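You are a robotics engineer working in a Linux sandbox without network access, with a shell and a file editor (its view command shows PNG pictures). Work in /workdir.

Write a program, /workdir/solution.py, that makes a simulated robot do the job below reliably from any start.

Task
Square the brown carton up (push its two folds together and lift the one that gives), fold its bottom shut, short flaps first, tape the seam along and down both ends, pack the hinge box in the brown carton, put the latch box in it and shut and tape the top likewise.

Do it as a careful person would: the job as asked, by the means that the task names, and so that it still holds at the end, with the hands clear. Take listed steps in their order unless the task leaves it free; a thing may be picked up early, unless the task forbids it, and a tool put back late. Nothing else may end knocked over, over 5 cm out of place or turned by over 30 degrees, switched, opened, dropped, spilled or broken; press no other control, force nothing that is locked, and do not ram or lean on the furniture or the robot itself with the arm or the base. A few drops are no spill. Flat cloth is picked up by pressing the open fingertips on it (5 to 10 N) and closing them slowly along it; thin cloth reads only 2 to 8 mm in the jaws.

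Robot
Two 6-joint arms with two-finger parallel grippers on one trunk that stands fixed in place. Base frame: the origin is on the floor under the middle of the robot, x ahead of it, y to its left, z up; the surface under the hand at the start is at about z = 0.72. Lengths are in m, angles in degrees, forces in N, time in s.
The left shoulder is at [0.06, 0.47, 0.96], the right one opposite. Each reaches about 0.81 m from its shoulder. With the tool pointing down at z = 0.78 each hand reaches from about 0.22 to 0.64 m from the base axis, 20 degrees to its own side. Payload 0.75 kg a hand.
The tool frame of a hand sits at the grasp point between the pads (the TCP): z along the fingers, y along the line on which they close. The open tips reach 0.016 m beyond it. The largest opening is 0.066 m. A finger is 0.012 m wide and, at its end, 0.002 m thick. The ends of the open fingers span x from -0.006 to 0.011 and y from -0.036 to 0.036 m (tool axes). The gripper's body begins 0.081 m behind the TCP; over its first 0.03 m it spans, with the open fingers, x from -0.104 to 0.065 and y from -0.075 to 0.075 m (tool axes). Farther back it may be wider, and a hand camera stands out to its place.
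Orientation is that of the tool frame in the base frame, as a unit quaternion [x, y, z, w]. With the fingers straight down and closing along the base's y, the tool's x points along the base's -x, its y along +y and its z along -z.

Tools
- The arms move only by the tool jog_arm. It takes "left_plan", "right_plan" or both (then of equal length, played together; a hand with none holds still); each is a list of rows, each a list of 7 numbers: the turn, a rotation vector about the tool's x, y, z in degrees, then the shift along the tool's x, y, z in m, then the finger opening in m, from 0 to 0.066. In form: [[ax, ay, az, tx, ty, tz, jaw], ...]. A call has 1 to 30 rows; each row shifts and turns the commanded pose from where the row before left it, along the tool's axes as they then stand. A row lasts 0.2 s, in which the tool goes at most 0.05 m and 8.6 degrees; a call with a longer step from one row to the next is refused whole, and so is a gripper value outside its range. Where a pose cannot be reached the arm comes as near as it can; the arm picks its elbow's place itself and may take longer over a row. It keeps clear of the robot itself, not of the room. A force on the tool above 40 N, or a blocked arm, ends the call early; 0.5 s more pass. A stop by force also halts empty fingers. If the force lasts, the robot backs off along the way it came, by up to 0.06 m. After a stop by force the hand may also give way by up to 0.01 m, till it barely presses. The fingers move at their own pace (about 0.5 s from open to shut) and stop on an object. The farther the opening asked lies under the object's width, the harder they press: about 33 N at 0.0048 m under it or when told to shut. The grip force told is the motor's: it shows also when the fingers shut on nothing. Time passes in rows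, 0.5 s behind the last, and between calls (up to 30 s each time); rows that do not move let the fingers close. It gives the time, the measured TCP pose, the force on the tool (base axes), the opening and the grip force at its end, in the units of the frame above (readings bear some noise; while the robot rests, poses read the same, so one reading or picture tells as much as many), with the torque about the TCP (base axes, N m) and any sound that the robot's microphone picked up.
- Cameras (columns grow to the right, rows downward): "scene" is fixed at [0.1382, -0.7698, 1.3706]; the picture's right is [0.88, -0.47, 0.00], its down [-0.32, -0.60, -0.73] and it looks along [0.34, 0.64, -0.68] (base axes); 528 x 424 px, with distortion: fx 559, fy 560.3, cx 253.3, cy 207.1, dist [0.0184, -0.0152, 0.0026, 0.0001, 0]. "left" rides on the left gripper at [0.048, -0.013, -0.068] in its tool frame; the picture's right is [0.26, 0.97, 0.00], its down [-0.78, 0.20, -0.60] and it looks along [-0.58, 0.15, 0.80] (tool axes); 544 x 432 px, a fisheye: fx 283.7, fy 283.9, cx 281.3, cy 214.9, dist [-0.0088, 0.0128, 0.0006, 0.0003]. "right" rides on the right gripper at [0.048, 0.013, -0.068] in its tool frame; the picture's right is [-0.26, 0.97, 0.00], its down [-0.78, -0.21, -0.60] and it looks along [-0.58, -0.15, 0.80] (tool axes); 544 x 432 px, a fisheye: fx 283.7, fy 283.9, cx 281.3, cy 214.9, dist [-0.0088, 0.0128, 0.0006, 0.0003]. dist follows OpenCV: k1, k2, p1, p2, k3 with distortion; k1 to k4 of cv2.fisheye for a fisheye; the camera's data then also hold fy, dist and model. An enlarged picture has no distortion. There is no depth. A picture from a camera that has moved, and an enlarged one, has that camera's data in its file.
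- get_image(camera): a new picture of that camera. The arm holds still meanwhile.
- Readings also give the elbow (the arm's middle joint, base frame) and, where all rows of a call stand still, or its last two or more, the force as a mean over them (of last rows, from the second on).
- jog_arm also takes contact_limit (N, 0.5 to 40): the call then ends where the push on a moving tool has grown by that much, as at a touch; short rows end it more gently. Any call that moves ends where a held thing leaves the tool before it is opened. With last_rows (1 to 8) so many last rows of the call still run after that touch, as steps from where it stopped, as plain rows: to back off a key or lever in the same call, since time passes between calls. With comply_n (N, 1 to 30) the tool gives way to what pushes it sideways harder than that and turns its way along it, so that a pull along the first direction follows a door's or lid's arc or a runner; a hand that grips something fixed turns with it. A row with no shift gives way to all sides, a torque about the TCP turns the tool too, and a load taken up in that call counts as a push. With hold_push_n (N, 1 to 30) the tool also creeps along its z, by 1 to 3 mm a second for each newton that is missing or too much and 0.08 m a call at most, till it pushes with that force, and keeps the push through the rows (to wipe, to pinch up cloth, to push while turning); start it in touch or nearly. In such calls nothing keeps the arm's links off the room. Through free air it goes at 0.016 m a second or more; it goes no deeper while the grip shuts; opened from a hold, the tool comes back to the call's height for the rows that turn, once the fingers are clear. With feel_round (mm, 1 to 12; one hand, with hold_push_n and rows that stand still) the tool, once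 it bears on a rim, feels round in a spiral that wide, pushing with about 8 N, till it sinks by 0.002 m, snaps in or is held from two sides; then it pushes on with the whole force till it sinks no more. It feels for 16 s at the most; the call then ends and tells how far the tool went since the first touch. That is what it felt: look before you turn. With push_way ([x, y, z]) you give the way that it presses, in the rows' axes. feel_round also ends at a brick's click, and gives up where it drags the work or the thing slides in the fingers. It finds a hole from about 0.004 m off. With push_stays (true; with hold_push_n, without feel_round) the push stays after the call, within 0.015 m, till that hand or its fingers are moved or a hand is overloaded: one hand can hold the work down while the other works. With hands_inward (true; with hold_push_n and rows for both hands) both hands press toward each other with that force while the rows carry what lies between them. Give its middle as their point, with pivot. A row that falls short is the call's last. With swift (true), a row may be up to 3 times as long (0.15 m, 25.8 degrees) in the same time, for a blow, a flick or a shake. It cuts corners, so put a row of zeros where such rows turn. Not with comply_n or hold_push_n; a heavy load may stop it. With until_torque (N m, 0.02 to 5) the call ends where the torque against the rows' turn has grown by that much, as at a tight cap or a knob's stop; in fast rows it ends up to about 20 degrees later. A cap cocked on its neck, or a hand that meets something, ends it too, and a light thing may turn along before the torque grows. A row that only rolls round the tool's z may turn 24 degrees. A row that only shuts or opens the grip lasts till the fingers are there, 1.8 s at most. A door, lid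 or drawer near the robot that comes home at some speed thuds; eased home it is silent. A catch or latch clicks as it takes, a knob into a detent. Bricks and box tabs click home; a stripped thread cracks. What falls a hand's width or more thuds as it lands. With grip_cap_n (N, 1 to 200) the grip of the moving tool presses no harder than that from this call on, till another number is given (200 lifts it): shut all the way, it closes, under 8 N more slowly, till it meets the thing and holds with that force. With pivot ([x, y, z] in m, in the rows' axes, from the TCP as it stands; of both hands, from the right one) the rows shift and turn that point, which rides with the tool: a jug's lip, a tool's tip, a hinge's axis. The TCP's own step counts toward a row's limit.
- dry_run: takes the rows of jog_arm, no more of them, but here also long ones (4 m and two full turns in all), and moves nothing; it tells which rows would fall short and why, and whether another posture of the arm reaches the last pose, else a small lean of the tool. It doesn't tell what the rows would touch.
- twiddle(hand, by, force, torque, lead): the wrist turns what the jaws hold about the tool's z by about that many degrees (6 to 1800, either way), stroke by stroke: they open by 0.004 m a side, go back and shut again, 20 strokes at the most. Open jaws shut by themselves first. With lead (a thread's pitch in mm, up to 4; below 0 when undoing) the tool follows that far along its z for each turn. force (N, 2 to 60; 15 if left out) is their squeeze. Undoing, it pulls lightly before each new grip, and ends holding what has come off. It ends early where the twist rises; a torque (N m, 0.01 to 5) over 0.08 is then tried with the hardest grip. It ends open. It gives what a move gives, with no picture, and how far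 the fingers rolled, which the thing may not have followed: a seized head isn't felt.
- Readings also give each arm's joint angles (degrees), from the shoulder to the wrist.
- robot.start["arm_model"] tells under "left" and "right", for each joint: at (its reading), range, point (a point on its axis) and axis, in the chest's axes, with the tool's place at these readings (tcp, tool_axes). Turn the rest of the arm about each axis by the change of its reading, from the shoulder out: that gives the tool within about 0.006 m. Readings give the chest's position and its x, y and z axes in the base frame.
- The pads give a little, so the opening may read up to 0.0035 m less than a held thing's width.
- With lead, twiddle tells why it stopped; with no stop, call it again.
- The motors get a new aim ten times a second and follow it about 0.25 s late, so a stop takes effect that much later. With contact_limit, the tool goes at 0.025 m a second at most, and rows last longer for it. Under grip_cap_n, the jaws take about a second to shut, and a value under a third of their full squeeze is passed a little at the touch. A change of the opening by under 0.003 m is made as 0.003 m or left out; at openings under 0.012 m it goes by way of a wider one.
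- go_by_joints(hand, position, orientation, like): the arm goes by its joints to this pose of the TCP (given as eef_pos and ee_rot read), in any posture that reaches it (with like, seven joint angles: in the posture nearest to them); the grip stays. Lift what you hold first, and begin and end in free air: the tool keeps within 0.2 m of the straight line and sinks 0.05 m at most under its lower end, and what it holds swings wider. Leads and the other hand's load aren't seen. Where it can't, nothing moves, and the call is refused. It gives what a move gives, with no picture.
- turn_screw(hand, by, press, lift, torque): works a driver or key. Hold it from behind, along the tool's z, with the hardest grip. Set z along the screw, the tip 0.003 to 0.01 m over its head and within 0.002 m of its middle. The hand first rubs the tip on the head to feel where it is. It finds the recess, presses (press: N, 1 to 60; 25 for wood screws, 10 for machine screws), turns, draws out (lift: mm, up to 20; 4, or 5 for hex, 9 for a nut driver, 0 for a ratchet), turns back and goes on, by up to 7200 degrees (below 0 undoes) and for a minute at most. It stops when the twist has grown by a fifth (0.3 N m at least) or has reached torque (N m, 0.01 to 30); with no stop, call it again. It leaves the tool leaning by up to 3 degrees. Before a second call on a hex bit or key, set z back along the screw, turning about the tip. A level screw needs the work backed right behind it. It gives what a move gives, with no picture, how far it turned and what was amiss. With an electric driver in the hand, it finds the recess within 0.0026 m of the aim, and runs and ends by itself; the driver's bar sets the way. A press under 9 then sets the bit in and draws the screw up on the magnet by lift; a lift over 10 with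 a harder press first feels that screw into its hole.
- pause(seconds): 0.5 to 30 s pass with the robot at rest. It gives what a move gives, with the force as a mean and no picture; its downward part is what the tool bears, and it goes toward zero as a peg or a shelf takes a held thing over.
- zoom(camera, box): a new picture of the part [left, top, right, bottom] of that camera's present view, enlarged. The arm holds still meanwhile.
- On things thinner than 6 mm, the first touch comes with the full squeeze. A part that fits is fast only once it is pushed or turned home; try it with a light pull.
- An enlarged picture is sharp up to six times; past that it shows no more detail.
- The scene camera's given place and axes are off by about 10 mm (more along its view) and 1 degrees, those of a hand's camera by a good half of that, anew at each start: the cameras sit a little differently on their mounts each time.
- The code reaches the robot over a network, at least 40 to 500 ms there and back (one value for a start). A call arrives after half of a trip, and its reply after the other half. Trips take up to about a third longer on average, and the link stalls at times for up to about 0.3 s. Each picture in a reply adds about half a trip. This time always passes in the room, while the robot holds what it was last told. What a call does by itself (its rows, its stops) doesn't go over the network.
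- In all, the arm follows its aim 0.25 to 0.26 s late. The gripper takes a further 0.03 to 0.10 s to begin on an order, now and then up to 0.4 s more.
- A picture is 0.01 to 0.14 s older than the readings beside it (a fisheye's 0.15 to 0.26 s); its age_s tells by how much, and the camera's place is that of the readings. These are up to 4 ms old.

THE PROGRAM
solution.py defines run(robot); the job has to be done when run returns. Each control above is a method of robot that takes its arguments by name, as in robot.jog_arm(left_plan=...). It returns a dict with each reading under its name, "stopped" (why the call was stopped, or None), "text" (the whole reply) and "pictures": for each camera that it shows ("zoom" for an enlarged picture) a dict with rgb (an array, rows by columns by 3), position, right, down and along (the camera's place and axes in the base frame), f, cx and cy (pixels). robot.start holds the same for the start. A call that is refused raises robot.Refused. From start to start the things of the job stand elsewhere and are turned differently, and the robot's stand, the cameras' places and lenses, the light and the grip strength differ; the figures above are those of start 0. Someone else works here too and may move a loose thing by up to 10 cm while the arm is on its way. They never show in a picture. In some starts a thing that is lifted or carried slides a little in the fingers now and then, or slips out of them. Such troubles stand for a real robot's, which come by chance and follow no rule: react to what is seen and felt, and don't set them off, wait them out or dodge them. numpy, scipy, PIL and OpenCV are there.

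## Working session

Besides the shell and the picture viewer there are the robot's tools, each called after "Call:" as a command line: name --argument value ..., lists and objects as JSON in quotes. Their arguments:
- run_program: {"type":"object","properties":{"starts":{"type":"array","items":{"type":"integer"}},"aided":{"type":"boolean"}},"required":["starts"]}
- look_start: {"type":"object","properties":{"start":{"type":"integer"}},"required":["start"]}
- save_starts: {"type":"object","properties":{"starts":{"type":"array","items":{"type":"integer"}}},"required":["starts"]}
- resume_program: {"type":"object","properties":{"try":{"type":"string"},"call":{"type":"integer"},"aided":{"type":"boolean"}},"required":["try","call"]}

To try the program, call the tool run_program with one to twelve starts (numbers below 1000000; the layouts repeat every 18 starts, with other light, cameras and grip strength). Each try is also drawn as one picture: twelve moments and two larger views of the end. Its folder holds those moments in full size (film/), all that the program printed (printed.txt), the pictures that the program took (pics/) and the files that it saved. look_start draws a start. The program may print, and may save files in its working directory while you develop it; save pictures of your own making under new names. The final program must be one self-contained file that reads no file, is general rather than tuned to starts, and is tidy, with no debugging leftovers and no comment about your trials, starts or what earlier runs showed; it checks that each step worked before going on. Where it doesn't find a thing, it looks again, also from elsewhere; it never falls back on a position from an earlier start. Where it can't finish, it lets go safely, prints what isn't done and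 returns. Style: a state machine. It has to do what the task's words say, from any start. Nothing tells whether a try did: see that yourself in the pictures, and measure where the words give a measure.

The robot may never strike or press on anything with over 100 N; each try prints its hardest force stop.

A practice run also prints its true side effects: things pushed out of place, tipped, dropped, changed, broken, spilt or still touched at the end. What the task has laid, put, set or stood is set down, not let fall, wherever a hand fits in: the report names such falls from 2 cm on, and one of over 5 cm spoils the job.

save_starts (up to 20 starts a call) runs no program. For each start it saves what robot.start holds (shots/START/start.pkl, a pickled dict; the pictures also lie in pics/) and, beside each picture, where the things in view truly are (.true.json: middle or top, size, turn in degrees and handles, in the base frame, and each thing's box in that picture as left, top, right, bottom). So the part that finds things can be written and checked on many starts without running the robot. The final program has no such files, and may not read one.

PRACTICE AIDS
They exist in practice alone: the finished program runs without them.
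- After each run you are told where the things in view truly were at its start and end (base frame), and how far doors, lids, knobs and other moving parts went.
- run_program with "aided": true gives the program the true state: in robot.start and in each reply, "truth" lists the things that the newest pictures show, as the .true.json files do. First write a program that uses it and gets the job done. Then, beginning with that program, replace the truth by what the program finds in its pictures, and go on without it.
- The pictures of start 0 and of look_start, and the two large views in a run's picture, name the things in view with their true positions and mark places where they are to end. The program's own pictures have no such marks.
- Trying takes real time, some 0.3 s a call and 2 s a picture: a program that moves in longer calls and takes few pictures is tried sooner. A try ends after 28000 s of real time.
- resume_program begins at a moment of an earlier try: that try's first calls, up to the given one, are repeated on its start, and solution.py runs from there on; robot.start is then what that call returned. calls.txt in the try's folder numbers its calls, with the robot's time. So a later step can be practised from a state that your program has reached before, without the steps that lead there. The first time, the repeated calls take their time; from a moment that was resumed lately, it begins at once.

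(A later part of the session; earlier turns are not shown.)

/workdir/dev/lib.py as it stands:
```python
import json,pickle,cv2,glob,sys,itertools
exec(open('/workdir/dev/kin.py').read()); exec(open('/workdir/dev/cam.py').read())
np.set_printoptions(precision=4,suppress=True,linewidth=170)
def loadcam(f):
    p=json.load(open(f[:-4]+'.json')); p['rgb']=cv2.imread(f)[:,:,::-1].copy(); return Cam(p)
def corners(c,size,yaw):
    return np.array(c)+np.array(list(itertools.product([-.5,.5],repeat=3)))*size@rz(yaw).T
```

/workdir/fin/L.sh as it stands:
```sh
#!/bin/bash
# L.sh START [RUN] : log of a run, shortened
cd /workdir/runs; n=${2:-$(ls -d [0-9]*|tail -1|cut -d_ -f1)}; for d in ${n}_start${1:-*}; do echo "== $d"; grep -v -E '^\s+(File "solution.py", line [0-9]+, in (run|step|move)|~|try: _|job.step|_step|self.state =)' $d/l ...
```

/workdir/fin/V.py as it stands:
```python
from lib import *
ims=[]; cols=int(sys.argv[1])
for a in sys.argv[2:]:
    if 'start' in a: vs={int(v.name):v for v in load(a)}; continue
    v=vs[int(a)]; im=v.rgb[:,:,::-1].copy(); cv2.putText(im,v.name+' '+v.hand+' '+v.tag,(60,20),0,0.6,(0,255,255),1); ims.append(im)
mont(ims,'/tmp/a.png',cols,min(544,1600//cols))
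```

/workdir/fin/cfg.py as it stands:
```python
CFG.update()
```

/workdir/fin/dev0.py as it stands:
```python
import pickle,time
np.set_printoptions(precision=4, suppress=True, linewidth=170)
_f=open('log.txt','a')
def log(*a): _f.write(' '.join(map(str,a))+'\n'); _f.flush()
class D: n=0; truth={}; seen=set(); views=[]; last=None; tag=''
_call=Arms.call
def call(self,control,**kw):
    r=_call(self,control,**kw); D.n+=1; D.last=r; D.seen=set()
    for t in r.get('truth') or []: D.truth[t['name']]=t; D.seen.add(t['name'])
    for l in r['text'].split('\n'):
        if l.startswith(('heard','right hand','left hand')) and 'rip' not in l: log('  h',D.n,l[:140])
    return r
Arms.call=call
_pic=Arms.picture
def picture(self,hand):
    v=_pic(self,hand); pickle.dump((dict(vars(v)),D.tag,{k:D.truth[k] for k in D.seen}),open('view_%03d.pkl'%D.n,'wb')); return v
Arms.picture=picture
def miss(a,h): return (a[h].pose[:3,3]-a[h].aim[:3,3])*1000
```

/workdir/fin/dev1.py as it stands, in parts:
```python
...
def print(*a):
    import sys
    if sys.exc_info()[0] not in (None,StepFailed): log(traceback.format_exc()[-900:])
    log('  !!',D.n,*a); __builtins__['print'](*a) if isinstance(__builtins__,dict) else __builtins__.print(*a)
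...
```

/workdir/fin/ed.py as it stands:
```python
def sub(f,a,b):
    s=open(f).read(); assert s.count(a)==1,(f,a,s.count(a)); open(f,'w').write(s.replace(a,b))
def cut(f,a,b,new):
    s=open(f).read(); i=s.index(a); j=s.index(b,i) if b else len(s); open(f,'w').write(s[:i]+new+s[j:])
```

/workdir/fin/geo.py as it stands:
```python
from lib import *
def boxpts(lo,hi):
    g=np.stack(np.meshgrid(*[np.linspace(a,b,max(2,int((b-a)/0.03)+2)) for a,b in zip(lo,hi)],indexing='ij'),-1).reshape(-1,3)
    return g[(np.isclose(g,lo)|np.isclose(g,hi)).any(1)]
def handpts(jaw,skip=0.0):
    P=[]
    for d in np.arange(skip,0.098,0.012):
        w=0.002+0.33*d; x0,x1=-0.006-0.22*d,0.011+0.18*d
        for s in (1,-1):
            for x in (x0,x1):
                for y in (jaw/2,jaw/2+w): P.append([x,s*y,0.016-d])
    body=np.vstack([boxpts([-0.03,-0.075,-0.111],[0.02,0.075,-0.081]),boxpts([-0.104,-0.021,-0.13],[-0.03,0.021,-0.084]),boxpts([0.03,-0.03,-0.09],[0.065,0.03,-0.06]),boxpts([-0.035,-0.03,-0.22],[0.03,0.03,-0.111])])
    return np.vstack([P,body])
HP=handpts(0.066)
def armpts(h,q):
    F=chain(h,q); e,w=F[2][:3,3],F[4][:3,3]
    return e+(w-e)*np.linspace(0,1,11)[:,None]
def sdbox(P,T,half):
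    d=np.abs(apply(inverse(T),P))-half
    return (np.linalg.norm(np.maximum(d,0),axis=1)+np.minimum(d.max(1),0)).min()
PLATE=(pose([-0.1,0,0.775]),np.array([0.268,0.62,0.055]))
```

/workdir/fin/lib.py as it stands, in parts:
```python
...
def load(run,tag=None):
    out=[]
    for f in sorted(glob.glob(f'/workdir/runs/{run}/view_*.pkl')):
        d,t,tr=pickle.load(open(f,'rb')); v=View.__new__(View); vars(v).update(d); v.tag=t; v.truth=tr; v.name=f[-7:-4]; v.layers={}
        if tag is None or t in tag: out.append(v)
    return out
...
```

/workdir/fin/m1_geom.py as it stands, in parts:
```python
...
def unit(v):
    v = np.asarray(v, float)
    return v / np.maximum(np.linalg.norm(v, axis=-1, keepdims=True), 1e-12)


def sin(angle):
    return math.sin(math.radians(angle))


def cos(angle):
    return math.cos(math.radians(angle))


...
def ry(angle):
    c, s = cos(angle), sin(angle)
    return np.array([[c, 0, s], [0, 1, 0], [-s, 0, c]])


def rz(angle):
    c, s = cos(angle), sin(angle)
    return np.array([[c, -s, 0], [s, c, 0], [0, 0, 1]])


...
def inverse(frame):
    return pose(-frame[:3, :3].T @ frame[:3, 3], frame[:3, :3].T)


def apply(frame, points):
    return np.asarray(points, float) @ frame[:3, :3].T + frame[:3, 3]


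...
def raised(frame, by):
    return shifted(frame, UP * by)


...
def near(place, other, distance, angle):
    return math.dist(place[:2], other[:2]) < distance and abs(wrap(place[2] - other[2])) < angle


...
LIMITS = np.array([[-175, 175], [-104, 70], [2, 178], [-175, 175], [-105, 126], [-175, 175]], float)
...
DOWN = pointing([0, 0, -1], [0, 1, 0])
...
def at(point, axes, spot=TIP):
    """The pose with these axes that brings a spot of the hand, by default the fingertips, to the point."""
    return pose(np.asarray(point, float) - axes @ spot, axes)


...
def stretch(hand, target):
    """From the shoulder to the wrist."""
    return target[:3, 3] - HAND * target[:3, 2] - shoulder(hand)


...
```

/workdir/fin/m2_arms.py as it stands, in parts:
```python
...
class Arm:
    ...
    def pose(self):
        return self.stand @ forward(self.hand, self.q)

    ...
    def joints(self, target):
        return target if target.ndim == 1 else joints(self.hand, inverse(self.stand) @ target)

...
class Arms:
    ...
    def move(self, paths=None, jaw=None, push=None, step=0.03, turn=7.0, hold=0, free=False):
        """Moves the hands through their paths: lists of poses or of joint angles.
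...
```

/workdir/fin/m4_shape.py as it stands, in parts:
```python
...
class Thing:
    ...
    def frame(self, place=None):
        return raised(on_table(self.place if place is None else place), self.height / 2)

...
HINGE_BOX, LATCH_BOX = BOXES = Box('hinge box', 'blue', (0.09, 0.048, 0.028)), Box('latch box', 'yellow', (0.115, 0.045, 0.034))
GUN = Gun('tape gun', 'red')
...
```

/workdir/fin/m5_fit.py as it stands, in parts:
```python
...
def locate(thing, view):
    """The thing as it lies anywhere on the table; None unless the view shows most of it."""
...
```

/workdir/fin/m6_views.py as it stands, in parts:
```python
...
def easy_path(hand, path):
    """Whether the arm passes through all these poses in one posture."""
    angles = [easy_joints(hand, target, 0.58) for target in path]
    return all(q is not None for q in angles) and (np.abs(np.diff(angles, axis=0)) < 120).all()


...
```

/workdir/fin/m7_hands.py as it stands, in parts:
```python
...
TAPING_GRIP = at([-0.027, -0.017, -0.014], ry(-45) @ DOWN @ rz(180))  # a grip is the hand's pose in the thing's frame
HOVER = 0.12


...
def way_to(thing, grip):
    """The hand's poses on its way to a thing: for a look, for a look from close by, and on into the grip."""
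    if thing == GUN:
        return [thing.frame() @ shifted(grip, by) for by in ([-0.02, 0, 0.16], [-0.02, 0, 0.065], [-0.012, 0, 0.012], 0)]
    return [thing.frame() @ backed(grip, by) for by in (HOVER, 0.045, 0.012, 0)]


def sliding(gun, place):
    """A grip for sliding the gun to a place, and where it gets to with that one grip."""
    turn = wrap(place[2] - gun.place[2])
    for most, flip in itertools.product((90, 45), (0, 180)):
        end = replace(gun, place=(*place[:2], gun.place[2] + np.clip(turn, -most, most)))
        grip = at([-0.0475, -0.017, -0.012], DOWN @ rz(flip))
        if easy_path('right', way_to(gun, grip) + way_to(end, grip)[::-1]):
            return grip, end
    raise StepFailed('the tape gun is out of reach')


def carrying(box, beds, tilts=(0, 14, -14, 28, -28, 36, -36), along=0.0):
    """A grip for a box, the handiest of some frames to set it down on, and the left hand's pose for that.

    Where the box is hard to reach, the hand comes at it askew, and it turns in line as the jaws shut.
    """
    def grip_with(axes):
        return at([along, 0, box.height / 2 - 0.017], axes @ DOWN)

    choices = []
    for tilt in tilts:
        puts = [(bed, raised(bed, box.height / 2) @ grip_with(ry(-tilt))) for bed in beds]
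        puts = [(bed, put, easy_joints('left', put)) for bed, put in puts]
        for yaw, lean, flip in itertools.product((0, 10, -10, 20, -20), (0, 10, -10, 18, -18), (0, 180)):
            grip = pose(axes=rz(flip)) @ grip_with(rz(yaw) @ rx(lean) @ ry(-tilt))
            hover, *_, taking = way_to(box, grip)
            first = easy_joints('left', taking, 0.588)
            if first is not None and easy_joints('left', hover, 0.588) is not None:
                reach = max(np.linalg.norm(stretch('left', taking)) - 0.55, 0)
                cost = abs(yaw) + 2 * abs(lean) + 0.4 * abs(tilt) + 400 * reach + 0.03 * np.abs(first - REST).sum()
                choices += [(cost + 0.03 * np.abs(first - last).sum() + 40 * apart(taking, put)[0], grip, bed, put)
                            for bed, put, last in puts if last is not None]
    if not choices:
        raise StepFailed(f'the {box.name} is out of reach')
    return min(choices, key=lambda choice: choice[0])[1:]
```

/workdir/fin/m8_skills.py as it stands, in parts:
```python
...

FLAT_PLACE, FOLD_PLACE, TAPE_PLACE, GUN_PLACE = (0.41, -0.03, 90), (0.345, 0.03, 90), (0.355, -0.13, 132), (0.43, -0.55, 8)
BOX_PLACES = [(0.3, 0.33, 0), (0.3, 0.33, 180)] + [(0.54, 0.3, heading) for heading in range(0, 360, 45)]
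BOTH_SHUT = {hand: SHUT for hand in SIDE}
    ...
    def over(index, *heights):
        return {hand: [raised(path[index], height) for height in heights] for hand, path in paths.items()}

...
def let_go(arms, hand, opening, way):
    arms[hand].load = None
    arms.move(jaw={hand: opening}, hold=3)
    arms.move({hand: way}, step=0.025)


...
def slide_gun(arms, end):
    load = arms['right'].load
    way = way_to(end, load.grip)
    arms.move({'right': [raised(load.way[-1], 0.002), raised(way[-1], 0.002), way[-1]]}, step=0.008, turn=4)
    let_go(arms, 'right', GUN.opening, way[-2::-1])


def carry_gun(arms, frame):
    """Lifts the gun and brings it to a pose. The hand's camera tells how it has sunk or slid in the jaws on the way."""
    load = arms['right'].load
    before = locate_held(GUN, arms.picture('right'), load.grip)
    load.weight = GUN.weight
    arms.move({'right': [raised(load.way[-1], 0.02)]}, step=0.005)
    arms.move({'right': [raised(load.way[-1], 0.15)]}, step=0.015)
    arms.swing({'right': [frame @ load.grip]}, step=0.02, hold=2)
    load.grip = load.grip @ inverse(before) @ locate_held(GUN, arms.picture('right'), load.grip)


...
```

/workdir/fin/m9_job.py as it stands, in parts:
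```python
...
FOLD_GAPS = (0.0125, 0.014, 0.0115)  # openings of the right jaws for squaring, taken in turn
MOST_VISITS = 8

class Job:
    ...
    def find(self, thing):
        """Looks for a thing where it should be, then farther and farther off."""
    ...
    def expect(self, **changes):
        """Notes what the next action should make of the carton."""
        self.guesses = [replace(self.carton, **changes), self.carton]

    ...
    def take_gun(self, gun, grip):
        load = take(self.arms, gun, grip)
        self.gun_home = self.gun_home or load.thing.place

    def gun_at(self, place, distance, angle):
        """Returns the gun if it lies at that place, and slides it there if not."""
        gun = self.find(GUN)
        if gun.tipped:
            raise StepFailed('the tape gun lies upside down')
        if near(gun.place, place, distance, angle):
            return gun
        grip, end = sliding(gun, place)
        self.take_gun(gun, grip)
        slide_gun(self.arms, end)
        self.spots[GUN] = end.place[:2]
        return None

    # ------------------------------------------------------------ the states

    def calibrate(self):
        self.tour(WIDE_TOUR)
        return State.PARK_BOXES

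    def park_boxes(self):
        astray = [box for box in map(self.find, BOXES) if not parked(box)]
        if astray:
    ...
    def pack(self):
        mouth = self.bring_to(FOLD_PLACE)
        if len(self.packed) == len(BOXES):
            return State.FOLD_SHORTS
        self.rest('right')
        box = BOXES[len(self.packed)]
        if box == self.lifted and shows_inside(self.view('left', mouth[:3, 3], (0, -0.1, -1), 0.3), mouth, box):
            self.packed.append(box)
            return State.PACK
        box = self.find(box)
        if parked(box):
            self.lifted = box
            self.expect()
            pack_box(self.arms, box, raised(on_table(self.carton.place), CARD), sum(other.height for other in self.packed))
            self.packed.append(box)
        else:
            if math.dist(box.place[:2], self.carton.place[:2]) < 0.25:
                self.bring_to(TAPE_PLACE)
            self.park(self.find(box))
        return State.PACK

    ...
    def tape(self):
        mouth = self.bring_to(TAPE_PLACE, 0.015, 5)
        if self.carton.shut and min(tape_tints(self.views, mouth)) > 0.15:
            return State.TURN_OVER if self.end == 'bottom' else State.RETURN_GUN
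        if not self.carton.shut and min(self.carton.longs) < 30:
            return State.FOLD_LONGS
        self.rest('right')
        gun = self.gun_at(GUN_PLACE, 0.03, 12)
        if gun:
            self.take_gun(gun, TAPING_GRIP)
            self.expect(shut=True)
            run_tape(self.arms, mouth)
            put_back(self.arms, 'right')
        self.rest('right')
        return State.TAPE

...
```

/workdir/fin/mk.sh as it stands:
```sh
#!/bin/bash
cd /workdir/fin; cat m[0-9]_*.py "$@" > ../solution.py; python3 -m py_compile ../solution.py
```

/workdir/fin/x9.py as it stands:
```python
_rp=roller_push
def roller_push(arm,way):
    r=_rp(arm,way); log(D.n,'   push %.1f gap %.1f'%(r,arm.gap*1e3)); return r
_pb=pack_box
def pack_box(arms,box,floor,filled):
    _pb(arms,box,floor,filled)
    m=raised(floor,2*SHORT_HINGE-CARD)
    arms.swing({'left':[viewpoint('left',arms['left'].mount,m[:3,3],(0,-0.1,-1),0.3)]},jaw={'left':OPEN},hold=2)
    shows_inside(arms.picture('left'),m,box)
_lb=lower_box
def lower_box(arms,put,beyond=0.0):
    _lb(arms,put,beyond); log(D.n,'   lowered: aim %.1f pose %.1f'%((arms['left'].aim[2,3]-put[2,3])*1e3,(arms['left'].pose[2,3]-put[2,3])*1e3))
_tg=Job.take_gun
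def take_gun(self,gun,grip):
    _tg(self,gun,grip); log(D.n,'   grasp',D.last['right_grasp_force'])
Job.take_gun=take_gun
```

```bash
cd /workdir/runs; ls 086_start6 | tail -4; cat 086_start6/printed.txt; ls 086_start9 2>/dev/null | head; grep -E "^(13[0-9]|14[0-2]) " 086_start11/moves.txt | cut -c1-200; grep -E "^\[1[2-6]|pry|^1[2-6][0-9] " 086_start11/log.txt | cut -c1-170 | tr -s ' '; grep -E "^2(49|50|51) " 086_start8/moves.txt | cut -c1-200; cd ../fin; cat > /tmp/t.py <<'EOF'
from lib import *
v=[v for v in load('086_start6') if v.name=='299']
print(v and locate(HINGE_BOX,v[0]))
print(LIMITS)
EOF
cp /tmp/t.py t.py; OMP_NUM_THREADS=1 /usr/bin/time -v python3 t.py 2>&1 | grep -v -E "^\s+(Comm|Sys|Perc|Aver|Major|Minor|Vol|Invol|Swaps|File|Sock|Sig|Page|Exit)"
```

```text
view_287.pkl
view_295.pkl
view_296.pkl
view_299.pkl
log.txt
look_156.pkl
look_168.pkl
look_177.pkl
look_187.pkl
look_198.pkl
look_210.pkl
look_261.pkl
look_273.pkl
look_286.pkl
131 rest:1526 r tip [ 0.3577 -0.3956  0.9813] miss [-1.8  4.1 -2.4] F [10.  3.  3.] gap 0.0657
132 pry:1219 l tip [0.3984 0.1771 0.8795] miss [-0.6  1.2 -0.5] F [1. 1. 4.] gap 0.0000 | r tip [ 0.4157 -0.2506  0.884 ] miss [-1.1 -2.1  0.1] F [-2. -1.  3.] gap 0.0128
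134 pry:1221 l tip [0.4003 0.1628 0.7367] miss [0.7 1.9 1.7] F [-7.  5.  5.] gap 0.0000 | r tip [ 0.4215 -0.2343  0.74  ] miss [ 5.2 -0.7  1. ] F [-6. -2.  5.] gap 0.0128
135 pry:1222 l tip [0.3998 0.16   0.7355] miss [ 0.1 -1.   0.5] F [-7.  5.  6.] gap 0.0000 | r tip [ 0.4146 -0.2336  0.7358] miss [-1.6 -0.1 -3.2] F [ 8.  2. -6.] gap 0.0128
136 pry:1223 l tip [0.3988 0.1601 0.719 ] miss [-0.9  0.2 -0. ] F [-11.   9.  12.] gap 0.0000 | r tip [ 0.4147 -0.2313  0.7253] miss [-1.5  1.2  2.3] F [-10.  -7.  12.] gap 0.0128
137 pry:1228 l tip [0.4027 0.1551 0.7223] miss [0. 0. 0.] F [ 3. -2.  0.] gap 0.0000
139 recover:1766 l tip [0.4018 0.1563 0.7216] miss [-0.9  1.2 -0.6] F [ 6. -3. -3.] gap 0.0000 | r tip [ 0.4145 -0.2312  0.7254] miss [-1.6  1.4  2.4] F [-1. -0. -0.] gap 0.0126
140 draw_clear:1165 l tip [0.4015 0.1706 0.9548] miss [-0.5  2.5 -2.7] F [-1.  0. -7.] gap 0.0000
141 draw_clear:1165 r tip [ 0.4129 -0.2472  0.9642] miss [-3.8 -2.2  5.6] F [ 1.  2. -7.] gap 0.0128
142 rest:1526 l tip [0.3568 0.3985 0.9839] miss [-2.6 -0.9  2.3] F [12. -3.  2.] gap 0.0000 | r tip [ 0.3565 -0.3995  0.9893] miss [-3.  -0.   5.6] F [9. 1. 0.] gap 0.0128
131 flat [ 0.4078 -0.0338 92.4102] [-1.1 1.1 -0.6]
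[131] SQUARE/bottom t=247.0
133 check flat [61 61]
137 pry radius 0.1512 shear 2.0
[142] SQUARE/bottom t=273.6
145 carton x 0.4086 y -0.0330 h 92.6 z 0.079 sh 2.8 S 0 0 L 0 0 q 0.21 1.0 err 2.5 -0.3 h 5.3 sh -1 F 0 -0 0 0 !! (np.float64(-0.0777), array([ 0.5 , 0.85, -0.15]))
148 carton x 0.4085 y -0.0326 h 92.4 z 0.079 sh 2.6 S 0 0 L 0 0 q 0.99 err 2.1 -12.8 h 0.3 sh -1 F 0 -0 0 -0 !! (np.float64(-0.1011), array([0.79, 0.61, 0. ]))
150 check flat [61 61]
159 pry radius 0.1541 shear 23.1
[166] SQUARE/bottom t=321.5
169 carton x 0.4057 y 0.0312 h 91.9 z 0.079 sh 87.8 S 0 0 L 0 0 q 0.93 err 1.4 0.7 h 0.4 sh 0 F 0 -0 -0 0
[169] STAND_UP/bottom t=
249 run_tape:1484 l tip [ 0.3902 -0.013   0.9772] miss [ 1.5 -0.1  1. ] F [-2.  1. -6.] gap 0.0000
250 put_back:1380 r tip [ 0.4053 -0.5676  1.1397] miss [-0.2  0.8 -2.5] F [ 9. -4.  2.] gap 0.0220
251 put_back:1381 r tip [ 0.4071 -0.5684  0.9293] miss [0. 0. 0.] F [-0.  3. -1.] gap 0.0000
bash: line 387: /usr/bin/time: No such file or directory
```

```bash
cd /workdir/fin; OMP_NUM_THREADS=1 python3 t.py; python3 V.py 2 086_start8 386 212; grep -n "^\[" ../runs/086_start8/log.txt | sed -n '22,34p' | tr '\n' ' '; grep -n "^def locate(" -A62 m5*.py
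```

```text
Box(name='hinge box', colour='blue', size=(0.09, 0.048, 0.028), place=(np.float64(0.536924144288945), np.float64(0.29959792346653363), np.float64(-44.9685890631603)), tipped=False)
[[-175.  175.]
 [-104.   70.]
 [   2.  178.]
 [-175.  175.]
 [-105.  126.]
 [-175.  175.]]
83:[259] TURN_OVER/bottom t= 85:[281] TURN_OVER/bottom t=699.1 87:[284] SPREAD/top t= 88:[290] SPREAD/top t=725.7 90:[293] PACK/top t= 97:[316] PACK/top t= 105:[343] PACK/top t= 107:[346] FOLD_SHORTS/top t= 108:[353] FOLD_SHORTS/top t=937.6 110:[356] FOLD_LONGS/top t= 111:[364] FOLD_LONGS/top t=972.1 113:[367] TAPE/top t= 121:[391] TAPE/top t=1038.3 137:def locate(thing, view):
138-    """The thing as it lies anywhere on the table; None unless the view shows most of it."""
139-    if thing == GUN:
140-        seeds, reach, turn = [(*point, 0) for point in patches(view, 'red', TABLE + 0.04, 2)], 0.1, 180
141-    else:
142-        seeds, reach, turn = [(x, y, 0) for x in np.arange(0.22, 0.7, 0.14) for y in np.arange(-0.3, 0.5, 0.14)], 0.07, 90
143-    best, found = 0.65, None
144-    for stance, doubt in ((replace(thing, tipped=False), 0), (replace(thing, tipped=True), 0.12)):
145-        rough = [search(stance.shape, seed, [view], thing.colour, reach, turn, 0.009) for seed in seeds]
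146-        for score, place in sorted(rough, key=lambda one: -one[0])[:3]:
147-            if score > 0.2 and best < 0.85:
148-                fitted, in_view, on_edge = settled(stance, view, place, 3)
149-                if in_view > 0.85 and on_edge - doubt > best:
150-                    best, found = on_edge - doubt, fitted
151-        if best >= 0.85:
152-            break
153-    return found
154-
155-
156-def locate_again(thing, view, reach):
157-    """The thing seen from close by; it must still lie within that reach of its place."""
158-    _, place = search(thing.shape, thing.place, [view], thing.colour, reach, 12, 0.009)
159-    fitted, in_view, on_edge = settled(thing, view, place, 5)
160-    if in_view < 0.4 or on_edge < 0.6 or not near(fitted.place, thing.place, reach + 0.003, 15):
161-        raise StepFailed(f'the {thing.name} is not where it was')
162-    return fitted
163-
164-
165-def locate_held(thing, view, grip):
166-    """The hand's pose in the frame of the thing that it holds, which may have slid or turned between the pads."""
167-    def shape(values):
168-        return thing.parts(view.tool @ pose([values[0], 0, values[1]], ry(values[2])) @ inverse(grip))
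169-
170-    slides = np.array([(x, 0, z) for x in np.linspace(-0.018, 0.018, 13) for z in np.linspace(-0.009, 0.018, 10)])
171-    turns = np.arange(-21, 22, 3)
172-    scores = np.array([contrast(view, shape([0, 0, turn]), thing.colour, 0.003, slides @ view.tool[:3, :3].T) for turn in turns])
173-    scores -= 0.002 * np.abs(turns)[:, None] + 3 * np.linalg.norm(slides, axis=1)
174-    turn, slide = np.unravel_index(scores.argmax(), scores.shape)
175-    values = refine(shape, [*slides[slide, ::2], turns[turn]], [0.01, 0.01, 5], [view], thing.colour, (16, 10, 6))
176-    on_edge, in_view = agreement(view, shape(values), thing.colour, 7)
177-    if on_edge <= 0.5 * in_view:
178-        raise StepFailed(f'the {thing.name} does not sit in the jaws as it should')
179-    return grip @ inverse(pose([values[0], 0, values[1]], ry(values[2])))
180-
181-
182-def shows_inside(view, mouth, box):
183-    """Whether a box's colour shows within the mouth of the carton."""
184-    points = apply(mouth, [(x, y, -0.02) for x in np.arange(-0.104, 0.105, 0.002) for y in np.arange(-0.07, 0.071, 0.002)])
185-    return lookup(layer(view, f'pure {box.colour}'), view.pixels(points[view.shows(points)])).sum() * 0.002 ** 2 > 4e-5
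186-
187-
188-def locate_flat(view, expected):
189-    score, place = rough_flat(view)
190-    if score < 0.35:
191-        raise StepFailed('the flat carton is not in view')
192-    place[2] = expected[2] + wrap(place[2] - expected[2], 180)
193-    return refine(flat_faces, place, [0.02, 0.02, 10], [view], 'bright', (8, 5, 3))
194-
195-
196-def check_flat(view, place):
197-    on_edge, in_view = agreement(view, flat_faces(place), 'card', 9)
198-    if on_edge <= 0.5 * in_view:
199-        raise StepFailed('the flat carton is not where it was')
```

View /tmp/a.png

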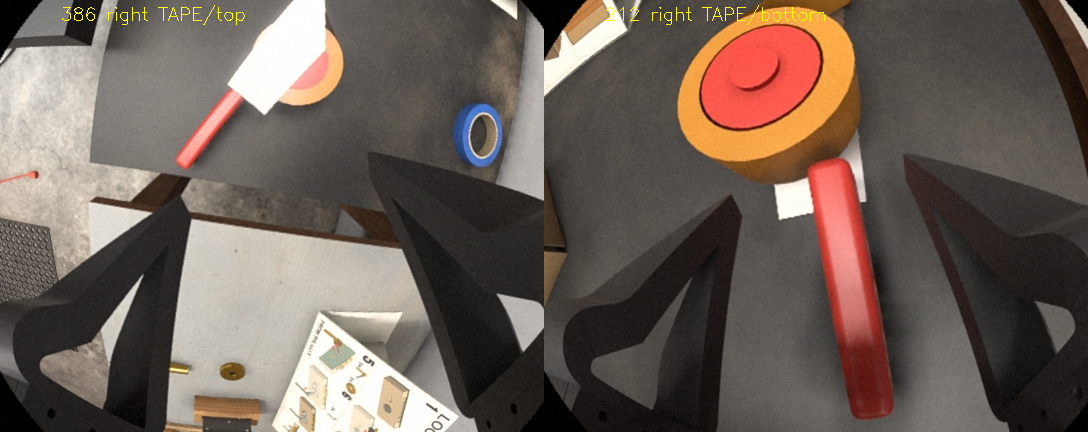

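```bash
cd /workdir/fin; cat sim.py | head -70; sed -n 1,60p m1*.py | grep -n "^def \|^[A-Z_, ]* =" ; grep -n "^def " m1*.py
```

```text
# kinematic check of the skills: reach, limits, clearance
import pickle,sys,glob,inspect
src=''.join(open(m).read() for m in sorted(glob.glob('/workdir/fin/m[0-9]_*.py'))); exec(compile(src,'sol','exec'))
exec(open('/workdir/fin/geo.py').read().replace('from lib import *',''))
np.set_printoptions(precision=3,suppress=True,linewidth=170)
class Fake:
    class Refused(Exception): pass
    start=pickle.load(open('/workdir/shots/0/start.pkl','rb'))
REC=[]
def call(self,control,**kw): return {'stopped':None}
Arms.call=call; Arms.picture=lambda s,h: None
_row=Arm.row
def row(self,q,push):
    r=_row(self,q,push); self.reading=q.copy()
    fr=[f for f in inspect.stack(0)[1:7] if f.function not in ('swing','settle','move','sweep_flaps','roll','withdraw','<listcomp>')][0]
    REC.append((fr.function+':%d'%fr.lineno,self.hand,q.copy(),self.jaw,any(f.function=='swing' for f in inspect.stack(0)[1:5]))); return r
Arm.row=row
check_flat=lambda *a: None; locate_again=lambda t,v,r: t; locate_held=lambda t,v,g: g
_take=take
def take(a,t,g): a[t.hand].gap=t.width; return _take(a,t,g)
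def report(name,obst=(),swings=()):
    o=name
    for h in SIDE:
        R=[r for r in REC if r[1]==h]
        if not R: continue
        d=[np.linalg.norm(stretch(h,forward(h,r[2]))) for r in R]; m=[np.minimum(r[2]-LIMITS[:,0],LIMITS[:,1]-r[2]).min() for r in R]; q5=[r[2][4] for r in R]
        P=[apply(forward(h,r[2]),handpts(r[3])) for r in R]
        c=[min(sdbox(p,*b) for b in (PLATE,*obst)) for p in P]
        sw=[(min(sdbox(p,*b) for b in swings),r[0]) for p,r in zip(P,R) if r[4] and swings] or [(9,'')]
        o+='\n    %s reach %.3f %s | limit %.0f %s | q5 %.0f | clear %.3f %s | swing %.3f %s'%(h[0],max(d),R[np.argmax(d)][0],min(m),R[np.argmin(m)][0],min(q5),min(c),R[np.argmin(c)][0],*min(sw))
    print(o); REC.clear()
LEAF=(pose([0.72,-0.2,0.72],ry(20)),np.array([0.13,0.35,0.28]))
OB=[LEAF,(GUN.frame(GUN_PLACE),np.array([0.154,0.063,0.029]))]
BX=[(raised(on_table((0.3,0.33,0)),0.017),np.array([0.058,0.025,0.017])),(raised(on_table((0.54,0.3,0)),0.017),np.array([0.06,0.06,0.017]))]
def trial(name,c,f,ob=OB+BX,after=None):
    job=Job(Fake()); a=job.arms; job.carton=c; job.expect(); globals()['locate_carton']=lambda v,e:e[0]
    for arm in a.arm.values(): arm.reading=REST.copy(); arm.take_stock()
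    try:
        job.look(); REC.clear(); f(a,c); report(name,ob,c.shape(c.values)); job.carton=after or c; job.expect(); job.look(); report('  look',ob,job.carton.shape(job.carton.values))
    except StepFailed as e: print(name,'FAILED',e,REC[-1][:3] if REC else ''); REC.clear()
if __name__=='__main__':
    d=np.array(eval(sys.argv[1])); F,T=tuple(FOLD_PLACE+d),tuple(TAPE_PLACE+d*0.6)
    L=Carton(tuple(np.array((0.41,0.045,90))+d),ON_SIDE)
    F0=Carton(tuple(np.array(FLAT_PLACE)+d),ON_SIDE,FLAT); trial('square',F0,lambda a,c: (h:=Squaring(a,c,0.0125),h.bend(h.pry())),after=L)
    trial('join',F0.sheared(40),lambda a,c: (h:=Squaring(a,c,0.0125),h.bend(h.join(40))),after=L)
    trial('stand',L,lambda a,c: turn_over(a,c.place,FOLD_PLACE,(-90,0),(-0.017,0),(-ON_FLAPS,ON_FLAPS)),after=Carton(FOLD_PLACE,ON_FLAPS))
    for H,sp in ((ON_FLAPS,50),(ON_BOTTOM,72)):
        C=Carton(F,H,longs=(24-sp,24-sp)); S=replace(C,shorts=(86,86)); K=replace(S,longs=(53,53))
        trial('spread',Carton(F,H),lambda a,c: spread_longs(a,c.mouth,sp),after=C)
        trial('shorts',C,lambda a,c: fold_shorts(a,c.mouth),after=S)
        trial('longs',S,lambda a,c: fold_longs(a,c.mouth,c.longs),after=K)
        trial('shove',K,lambda a,c: shove(a,c.mouth,TAPE_PLACE),after=replace(K,place=T))
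        trial('tape',replace(K,place=T),lambda a,c: (a.swing({'right':[REST]}),take(a,replace(GUN,place=GUN_PLACE),TAPING_GRIP),run_tape(a,c.mouth),put_back(a,'right'),a.swing({'right':[REST]})),ob=[LEAF]+BX)
    trial('flip',Carton(F,ON_FLAPS,shorts=(90,90),longs=(90,90)),lambda a,c: turn_over(a,c.place,FOLD_PLACE,(0,-180),(0,-0.0145),(-ON_FLAPS,ON_BOTTOM+CARD/2)),after=Carton(FOLD_PLACE,ON_BOTTOM))
    for p in ((0.3,0.33,0),(0.54,0.3,0),(0.54,0.3,45),(0.54,0.3,90),(0.54,0.3,135)):
        trial('pack %s'%(p,),C,lambda a,c: (a.swing({h:[REST] for h in SIDE}),pack_box(a,replace(HINGE_BOX,place=p),raised(on_table(c.place),CARD),0)),ob=OB)
23:TABLE = 0.72
24:UP = np.array([0.0, 0.0, 1.0])
27:def unit(v):
32:def sin(angle):
36:def cos(angle):
40:def wrap(angle, period=360.0):
44:def rx(angle):
49:def ry(angle):
54:def rz(angle):
59:def turned(vector):
27:def unit(v):
32:def sin(angle):
36:def cos(angle):
40:def wrap(angle, period=360.0):
44:def rx(angle):
49:def ry(angle):
54:def rz(angle):
59:def turned(vector):
63:def turn_of(axes):
67:def pose(point=(0, 0, 0), axes=np.eye(3)):
73:def on_table(place):
78:def inverse(frame):
82:def apply(frame, points):
86:def shifted(frame, by):
90:def raised(frame, by):
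94:def backed(frame, by):
99:def blend(a, b, share):
104:def apart(a, b):
110:def near(place, other, distance, angle):
114:def pointing(z, y):
132:def at(point, axes, spot=TIP):
137:def shoulder(hand):
141:def chain(hand, q):
151:def forward(hand, q):
155:def stretch(hand, target):
160:def joints(hand, target, like=None):
```

```bash
cd /workdir/fin; cat > /tmp/e2.py <<'EOF'
import sys; sys.path.insert(0,'/workdir/fin')
from ed import *
sub('m7_hands.py',"HOVER = 0.12\n","BUTT_GRIP = pose([-0.125, 0.017, 0.002], DOWN)  # for the gun when it is tipped\nHOVER = 0.12\n")
sub('m7_hands.py',"grip = at([-0.0475, -0.017, -0.012], DOWN @ rz(flip))","grip = at([-0.07, 0.017, -0.012] if gun.tipped else [-0.0475, -0.017, -0.012], DOWN @ rz(flip))")
sub('m7_hands.py',"def carrying(box","""def righting(gun):
    \"\"\"The hand's path that turns a tipped gun over. Lifted by its butt, the gun swings in the jaws and hangs nose down.

    A nod of the hand sets it plumb. After half a turn, another nod brings its nose forward, and it is laid down again.
    \"\"\"
    def hand(ahead, up, nod=0, yaw=0):
        return gun.frame() @ pose(BUTT_GRIP[:3, 3] + [ahead, 0, up], ry(-nod) @ rz(yaw) @ DOWN)

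    length, ahead, up = 0.278, 0.15, 0.32
    slopes = np.arange(0, 61, 10)
    arc = [(2 * ahead * (1 - cos(slope)), length * sin(slope)) for slope in slopes]
    return ([hand(*point) for point in arc[1:]] + [hand(ahead, up, nod) for nod in (0, 30)]
            + [hand(ahead, up, 0, yaw) for yaw in range(0, 181, 45)] + [hand(ahead, up, 30, 180)]
            + [hand(*point, slope / 2, 180) for point, slope in zip(arc, slopes)][::-1])


def carrying(box""")
sub('m8_skills.py',"def carry_gun(","""def right_gun(arms):
    path = righting(arms['right'].load.thing)
    arms.move({'right': path}, step=0.012, turn=6, hold=1)
    let_go(arms, 'right', GUN.opening, [raised(path[-1], HOVER)])


def carry_gun(""")
sub('m8_skills.py',"FLAT_PLACE, FOLD_PLACE, TAPE_PLACE, GUN_PLACE = (0.41, -0.03, 90), (0.345, 0.03, 90), (0.355, -0.13, 132), (0.43, -0.55, 8)\n",
"FLAT_PLACE, FOLD_PLACE, TAPE_PLACE = (0.41, -0.03, 90), (0.345, 0.03, 90), (0.355, -0.13, 132)\nGUN_PLACE, RIGHTING_PLACE = (0.43, -0.55, 8), (0.44, -0.53, -30)\n")
cut('m9_job.py',"    def gun_at(","    # ------------------------------------------------------------ the states",'''    def gun_at(self, place, distance, angle):
        """Returns the gun if it lies at that place with its roll up, and takes the next step towards that if not."""
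        gun = self.find(GUN)
        if not gun.tipped and near(gun.place, place, distance, angle):
            return gun
        if gun.tipped and near(gun.place, RIGHTING_PLACE, 0.03, 8):
            self.take_gun(gun, BUTT_GRIP)
            right_gun(self.arms)
        else:
            grip, end = sliding(gun, RIGHTING_PLACE if gun.tipped else place)
            self.take_gun(gun, grip)
            slide_gun(self.arms, end)
            self.spots[GUN] = end.place[:2]
        return None

''')
sub('m9_job.py',"""        gun = self.gun_at(GUN_PLACE, 0.03, 12)
        if gun:
""","""        self.expect()
        gun = self.gun_at(GUN_PLACE, 0.03, 12)
        if gun:
""")
sub('m9_job.py',"MOST_VISITS = 8","MOST_VISITS = 12")
EOF
python3 /tmp/e2.py; cat > t.py <<'EOF'
from lib import *
for P in [RIGHTING_PLACE,(0.47,-0.53,-22),(0.41,-0.53,-38),(0.44,-0.5,-22),(0.44,-0.56,-22)]:
  g=replace(GUN,place=P,tipped=True); path=way_to(g,BUTT_GRIP)+righting(g)
  q=np.array([joints('right',p) for p in path]); print(P,easy_path('right',path),max(np.linalg.norm(stretch('right',p)) for p in path).round(3),q.min(0).round(),q.max(0).round())
print(q[:,5].round())
EOF
python3 t.py
```

```text
(0.44, -0.53, -30) True 0.518 [  -8.  -10.   74.  -20.   25. -158.] [  6.  19. 138.   0.  95.  36.]
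(0.47, -0.53, -22) False 0.541 [  -7.   -7.   65.  -14.   27. -165.] [  2.  21. 135.   0.  98.  24.]
(0.41, -0.53, -38) True 0.495 [  -9.  -13.   82.  -24.   23. -151.] [ 10.  18. 141.   0.  93.  48.]
(0.44, -0.5, -22) True 0.515 [  -3.  -12.   75.  -17.   24. -161.] [  9.  18. 140.   0.  95.  31.]
(0.44, -0.56, -22) False 0.521 [ -12.  -12.   73.  -10.   24. -170.] [ -5.  18. 141.   0.  96.  17.]
[  17.   17.   17.   16.   16.   15.   14.   13.   12.   10.   10.   16.   10.  -35.  -80. -125. -170. -164. -160. -159. -159. -158. -159. -160. -164.]
```

```bash
cd /workdir/fin; sed -i 's/(0.44, -0.53, -30)/(0.44, -0.53, -38)/' m8_skills.py; cat > x10.py <<'EOF'
_rg=right_gun
def right_gun(arms):
    path = righting(arms['right'].load.thing)
    for i,p in enumerate(path):
        arms.move({'right':[p]},step=0.012,turn=6)
        t=D.truth['red tape gun']; C=np.array(t['centre']); H=np.array(t['handles'][0]); d=unit(C-H)
        log(D.n,'   flip',i,'c',C.round(3),'tilt',t['tilt'],'dip %.0f'%np.degrees(np.arcsin(-d[2])),'h',(apply(inverse(arms['right'].pose)@D.G,H)*1e3).round(),'gap %.1f'%(arms['right'].gap*1e3),'red tape gun' in D.seen)
    let_go(arms, 'right', GUN.opening, [raised(path[-1], HOVER)])
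EOF
echo "CFG.update(resume=('086_start8',367),steps=9)" > cfg.py; ./mk.sh dev0.py dev1.py x9.py x10.py
```

```text
(no output)
```

Call:
resume_program --try "086_start8" --call 367 --aided true

```text
start 8: the program ran to its end; ended at 1402 s after 176 calls; force stops 0; side effects: none; picture: runs/087_start8/film.png
truly, at the start (base frame, m): brown carton middle [0.419, -0.008, 0.722], turned -69.0 degrees; hinge box middle [0.316, 0.32, 0.734], turned 80.0 degrees; brown carton inside top [0.382, -0.022, 0.798], turned -69.0 degrees; latch box middle [0.416, 0.204, 0.737], turned -90.0 degrees; brown carton left bottom flap middle [0.332, -0.004, 0.728], turned to 0.0 degrees (shut 90.0, open 0.0); brown carton front bottom flap middle [0.341, -0.038, 0.722], turned to 0.0 degrees (shut 90.0, open 0.0); brown carton back bottom flap middle [0.396, -0.178, 0.731], turned to 0.0 degrees (shut 90.0, open 0.0); brown carton left wall middle [0.406, 0.025, 0.728], turned to 2.0 degrees (shut 90.0, open 0.0); brown carton left top flap middle [0.481, 0.054, 0.728], turned to 0.0 degrees (shut 90.0, open 0.0); brown carton back wall middle [0.474, -0.147, 0.731], turned to 178.0 degrees (shut 90.0, open 0.0); brown carton front top flap middle [0.497, 0.023, 0.722], turned to 0.0 degrees (shut 90.0, open 0.0); brown carton back top flap middle [0.552, -0.117, 0.731], turned to 0.0 degrees (shut 90.0, open 0.0)
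truly, at the end (base frame, m): brown carton middle [0.417, -0.086, 0.767], turned -48.0 degrees; red tape gun middle [0.369, -0.464, 0.749], turned 24.0 degrees; brown carton right top flap middle [0.409, -0.192, 0.809], turned to 90.0 degrees (shut 90.0, open 0.0); brown carton right wall middle [0.435, -0.221, 0.767], turned to 89.9 degrees (shut 90.0, open 0.0); brown carton back top flap middle [0.331, -0.164, 0.813], turned to 90.1 degrees (shut 90.0, open 0.0); brown carton back wall middle [0.303, -0.19, 0.767], turned to 90.1 degrees (shut 90.0, open 0.0); brown carton front top flap middle [0.388, -0.112, 0.813], turned to 90.3 degrees (shut 90.0, open 0.0); brown carton left top flap middle [0.31, -0.084, 0.809], turned to 90.0 degrees (shut 90.0, open 0.0); brown carton left wall middle [0.284, -0.055, 0.767], turned to 89.9 degrees (shut 90.0, open 0.0)
truly, parts that move: brown carton left bottom flap turns from 90 (shut) to 0 (open) degrees: 0 at the start, 0 to 144.3 on the way, 89.7 at the end; brown carton front bottom flap turns from 90 (shut) to 0 (open) degrees: 0 at the start, -40 to 90.7 on the way, 90 at the end; brown carton back bottom flap turns from 90 (shut) to 0 (open) degrees: 0 at the start, -48.3 to 90.7 on the way, 90 at the end; brown carton left wall turns from 90 (shut) to 0 (open) degrees: 2 at the start, 2 to 135 on the way, 89.9 at the end; brown carton left top flap turns from 90 (shut) to 0 (open) degrees: 0 at the start, 0 to 144.3 on the way, 90 at the end; brown carton back wall turns from 90 (shut) to 0 (open) degrees: 178 at the start, 45 to 178 on the way, 90.1 at the end; brown carton front top flap turns from 90 (shut) to 0 (open) degrees: 0 at the start, -77.7 to 91.1 on the way, 90.3 at the end; brown carton back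 top flap turns from 90 (shut) to 0 (open) degrees: 0 at the start, -76.3 to 91.1 on the way, 90.1 at the end
```

```bash
cd /workdir/fin; ./L.sh 8 087 | grep -v -E "push|grasp|again 1.00 1.00 err -?[0-4]" | cut -c1-120
```

```text
== 087_start8
[367] TAPE/top t=
373 now hinge box [0.352 0.026 0.741] -> [ 0.36 -0.13 0.741] yaw -139.0 tilt 1
373 now latch box [0.355 0.025 0.772] -> [ 0.362 -0.129 0.772] yaw -140.0 tilt 1
379 carton x 0.3561 y -0.1307 h 132.5 z 0.047 sh 90.2 S 90 90 L 53 54 q 0.99 err 2.8 -0.5 h 0.4 sh 0 F 3 3 0 1
382 locate tape gun None true [ 0.399 -0.606 62.015] z 0.747 tilt 176
384 locate tape gun None true [ 0.399 -0.606 62.015] z 0.747 tilt 176
386 locate tape gun [ 0.407 -0.606 61.519] err 7.5 0.2 -0.5 !! true [ 0.399 -0.606 62.015] z 0.747 tilt 176 tipped True
388 again 1.00 0.83 err 5.8 -0.6 -0.6 !! true [ 0.399 -0.606 62.015] z 0.747 tilt 176 tipped True
391 again 1.00 0.75 err 7.4 -1.1 -1.8 !! true [ 0.399 -0.606 62.015] z 0.747 tilt 176 tipped True
393 held red tape gun [-67 -10 6] tilt 176 gap 0.0223
394 held red tape gun [-64 -20 8] tilt 177 gap 0.0218
[397] TAPE/top t=1050.2
400 carton x 0.3557 y -0.1308 h 132.3 z 0.047 sh 89.9 S 90 87 L 53 54 q 0.99 err 2.5 -0.6 h 0.2 sh -0 F 3 -0 0 1
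403 locate tape gun [ 0.444 -0.535 -29.401] err 6.8 -1.4 0.6 !! true [ 0.437 -0.533 -29.985] z 0.747 tilt 176 tipped Tru
405 again 1.00 0.83 err 5.2 0.0 -0.5 !! true [ 0.437 -0.533 -29.985] z 0.747 tilt 176 tipped True
408 again 1.00 0.72 err 4.5 -1.0 -1.8 !! true [ 0.437 -0.533 -29.985] z 0.747 tilt 176 tipped True
410 held red tape gun [-61 -19 7] tilt 176 gap 0.0218
[414] TAPE/top t=1084.8
417 carton x 0.3560 y -0.1306 h 132.5 z 0.047 sh 89.9 S 90 90 L 53 54 q 0.98 err 2.8 -0.4 h 0.3 sh -0 F 3 3 0 1
420 locate tape gun None true [ 0.433 -0.529 -37.985] z 0.747 tilt 176
422 locate tape gun [ 0.44 -0.531 -37.243] err 6.8 -1.5 0.7 !! true [ 0.433 -0.529 -37.985] z 0.747 tilt 176 tipped True
424 again 1.00 0.89 err 2.9 0.8 -0.5 !! true [ 0.433 -0.529 -37.985] z 0.747 tilt 176 tipped True
427 again 1.00 0.89 err 0.6 2.4 -1.6 !! true [ 0.433 -0.529 -37.985] z 0.747 tilt 176 tipped True
430 now red tape gun [ 0.438 -0.535 0.747] -> [ 0.436 -0.537 0.766] yaw -41.0 tilt 172
430 flip 0 c [ 0.436 -0.537 0.766] tilt 172 dip 8 h [-32. -3. 18.] gap 21.8 True
431 now red tape gun [ 0.436 -0.537 0.766] -> [ 0.441 -0.541 0.789] yaw -41.0 tilt 162
431 flip 1 c [ 0.441 -0.541 0.789] tilt 162 dip 18 h [-30. -3. 25.] gap 21.8 True
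432 now red tape gun [ 0.441 -0.541 0.789] -> [ 0.451 -0.548 0.811] yaw -41.0 tilt 152
432 flip 2 c [ 0.451 -0.548 0.811] tilt 152 dip 28 h [-27. -3. 32.] gap 21.8 True
433 now red tape gun [ 0.451 -0.548 0.811] -> [ 0.464 -0.557 0.832] yaw -40.0 tilt 141
433 flip 3 c [ 0.464 -0.557 0.832] tilt 141 dip 38 h [-22. -3. 38.] gap 21.8 True
434 now red tape gun [ 0.464 -0.557 0.832] -> [ 0.479 -0.572 0.847] yaw -40.0 tilt 132
434 flip 4 c [ 0.479 -0.572 0.847] tilt 132 dip 47 h [-17. -3. 42.] gap 21.8 True
435 now red tape gun [ 0.479 -0.572 0.847] -> [ 0.498 -0.586 0.86 ] yaw -40.0 tilt 121
435 flip 5 c [ 0.498 -0.586 0.86 ] tilt 121 dip 57 h [-11. -4. 46.] gap 21.8 True
436 now red tape gun [ 0.498 -0.586 0.86 ] -> [ 0.481 -0.573 0.928] yaw -40.0 tilt 111
436 flip 6 c [ 0.481 -0.573 0.928] tilt 111 dip 67 h [-4. -4. 48.] gap 21.7 True
437 now red tape gun [ 0.481 -0.573 0.928] -> [ 0.494 -0.582 0.929] yaw -39.0 tilt 115
437 flip 7 c [ 0.494 -0.582 0.929] tilt 115 dip 63 h [12. -3. 49.] gap 21.7 True
438 now red tape gun [ 0.494 -0.582 0.929] -> [ 0.434 -0.533 0.924] yaw 137.0 tilt 83
438 flip 8 c [ 0.434 -0.533 0.924] tilt 83 dip 78 h [16. -4. 51.] gap 21.7 True
439 now red tape gun [ 0.434 -0.533 0.924] -> [ 0.442 -0.552 0.923] yaw 177.0 tilt 84
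439 flip 9 c [ 0.442 -0.552 0.923] tilt 84 dip 79 h [17. 0. 51.] gap 21.7 True
440 now red tape gun [ 0.442 -0.552 0.923] -> [ 0.461 -0.561 0.923] yaw -141.0 tilt 84
440 flip 10 c [ 0.461 -0.561 0.923] tilt 84 dip 78 h [15. 5. 51.] gap 21.7 True
441 now red tape gun [ 0.461 -0.561 0.923] -> [ 0.481 -0.553 0.923] yaw -93.0 tilt 85
441 flip 11 c [ 0.481 -0.553 0.923] tilt 85 dip 79 h [11. 5. 50.] gap 21.7 True
442 now red tape gun [ 0.481 -0.553 0.923] -> [ 0.489 -0.535 0.923] yaw -40.0 tilt 85
442 flip 12 c [ 0.489 -0.535 0.923] tilt 85 dip 79 h [ 8. 3. 50.] gap 21.7 True
443 now red tape gun [ 0.489 -0.535 0.923] -> [ 0.518 -0.561 0.928] yaw -41.0 tilt 69
443 flip 13 c [ 0.518 -0.561 0.928] tilt 69 dip 67 h [-2. 4. 52.] gap 21.6 True
444 now red tape gun [ 0.518 -0.561 0.928] -> [ 0.527 -0.57 0.864] yaw -42.0 tilt 64
444 flip 14 c [ 0.527 -0.57 0.864] tilt 64 dip 62 h [ 1. 4. 52.] gap 21.7 True
445 now red tape gun [ 0.527 -0.57 0.864] -> [ 0.511 -0.557 0.853] yaw -42.0 tilt 52
445 flip 15 c [ 0.511 -0.557 0.853] tilt 52 dip 51 h [13. 5. 50.] gap 22.0 True
446 now red tape gun [ 0.511 -0.557 0.853] -> [ 0.499 -0.544 0.838] yaw -41.0 tilt 41
446 flip 16 c [ 0.499 -0.544 0.838] tilt 41 dip 40 h [25. 4. 45.] gap 21.8 True
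447 now red tape gun [ 0.499 -0.544 0.838] -> [ 0.487 -0.534 0.818] yaw -40.0 tilt 30
447 flip 17 c [ 0.487 -0.534 0.818] tilt 30 dip 29 h [34. 3. 37.] gap 21.8 True
448 now red tape gun [ 0.487 -0.534 0.818] -> [ 0.476 -0.525 0.796] yaw -41.0 tilt 19
448 flip 18 c [ 0.476 -0.525 0.796] tilt 19 dip 19 h [40. 3. 27.] gap 21.8 True
449 now red tape gun [ 0.476 -0.525 0.796] -> [ 0.47 -0.519 0.772] yaw -40.0 tilt 9
449 flip 19 c [ 0.47 -0.519 0.772] tilt 9 dip 9 h [42. 3. 17.] gap 21.8 True
450 now red tape gun [ 0.47 -0.519 0.772] -> [ 0.466 -0.515 0.75 ] yaw -41.0 tilt 1
450 flip 20 c [ 0.466 -0.515 0.75 ] tilt 1 dip -1 h [43. 3. 6.] gap 21.8 True
[453] TAPE/top t=1169.3
456 carton x 0.3562 y -0.1308 h 132.4 z 0.047 sh 90.1 S 87 90 L 53 54 q 0.99 err 2.9 -0.6 h 0.3 sh 0 F -0 3 0 1
459 locate tape gun [ 0.467 -0.51 -40.069] err 5.3 -0.4 0.9 !! true [ 0.461 -0.509 -40.985] z 0.749 tilt 0 tipped False
461 again 0.74 1.00 err 5.6 0.5 1.3 !! true [ 0.461 -0.509 -40.985] z 0.749 tilt 0 tipped False
464 again 0.70 1.00 err 4.4 1.1 1.0
466 held red tape gun [-42 13 3] tilt 0 gap 0.0218
467 held red tape gun [-40 18 3] tilt 0 gap 0.0218
[470] TAPE/top t=1206.4
473 carton x 0.3563 y -0.1308 h 132.4 z 0.047 sh 89.7 S 90 90 L 53 53 q 0.98 err 3.0 -0.7 h 0.3 sh 0 F 3 3 -0 0 !! (np.f
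476 locate tape gun [ 0.432 -0.549 7.834] err 5.1 0.2 0.8 !! true [ 0.427 -0.549 7.015] z 0.749 tilt 0 tipped False
478 again 1.00 1.00 err 5.2 0.5 0.7 !! true [ 0.427 -0.549 7.015] z 0.749 tilt 0 tipped False
481 again 1.00 1.00 err 5.4 -0.5 0.6 !! true [ 0.427 -0.549 7.015] z 0.749 tilt 0 tipped False
483 held red tape gun [ 27 -18 21] tilt 0 gap 0.0218
484 in hand: centre [ 29.9 -17. 25.4] turn -1.2 true centre [ 27. -17.6 20.7]
487 held red tape gun [ 31 -15 26] tilt 97 gap 0.0218
488 in hand: centre [ 27.8 -17. 29.9] turn -8.6 true centre [ 31.1 -14.8 26.5]
 h 514 heard: snap
516 held red tape gun [ 31 -14 31] tilt 90 gap 0.0223
517 held red tape gun [ 25 -18 30] tilt 9 gap 0.0217
[523] TAPE/top t=1357.5
526 carton x 0.3578 y -0.1328 h 132.7 z 0.047 sh 90.0 S 90 90 L 53 53 q 0.92 err 2.9 -0.4 h 0.3 sh -0 F 0 0 0 0
 tints [0.46 0.52 0.55]
[526] RETURN_GUN/top t=
529 locate tape gun [ 0.44 -0.551 7.165] err 5.2 0.7 1.1 !! true [ 0.434 -0.551 6.015] z 0.749 tilt 0 tipped False
531 again 0.77 1.00 err 5.0 1.1 1.4
534 again 0.71 1.00 err 4.7 0.7 1.0
536 held red tape gun [-40 18 4] tilt 0 gap 0.0218
[539] RETURN_GUN/top t=1394.0
542 locate tape gun [ 0.368 -0.459 24.81 ] err 3.5 -0.1 0.8
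```

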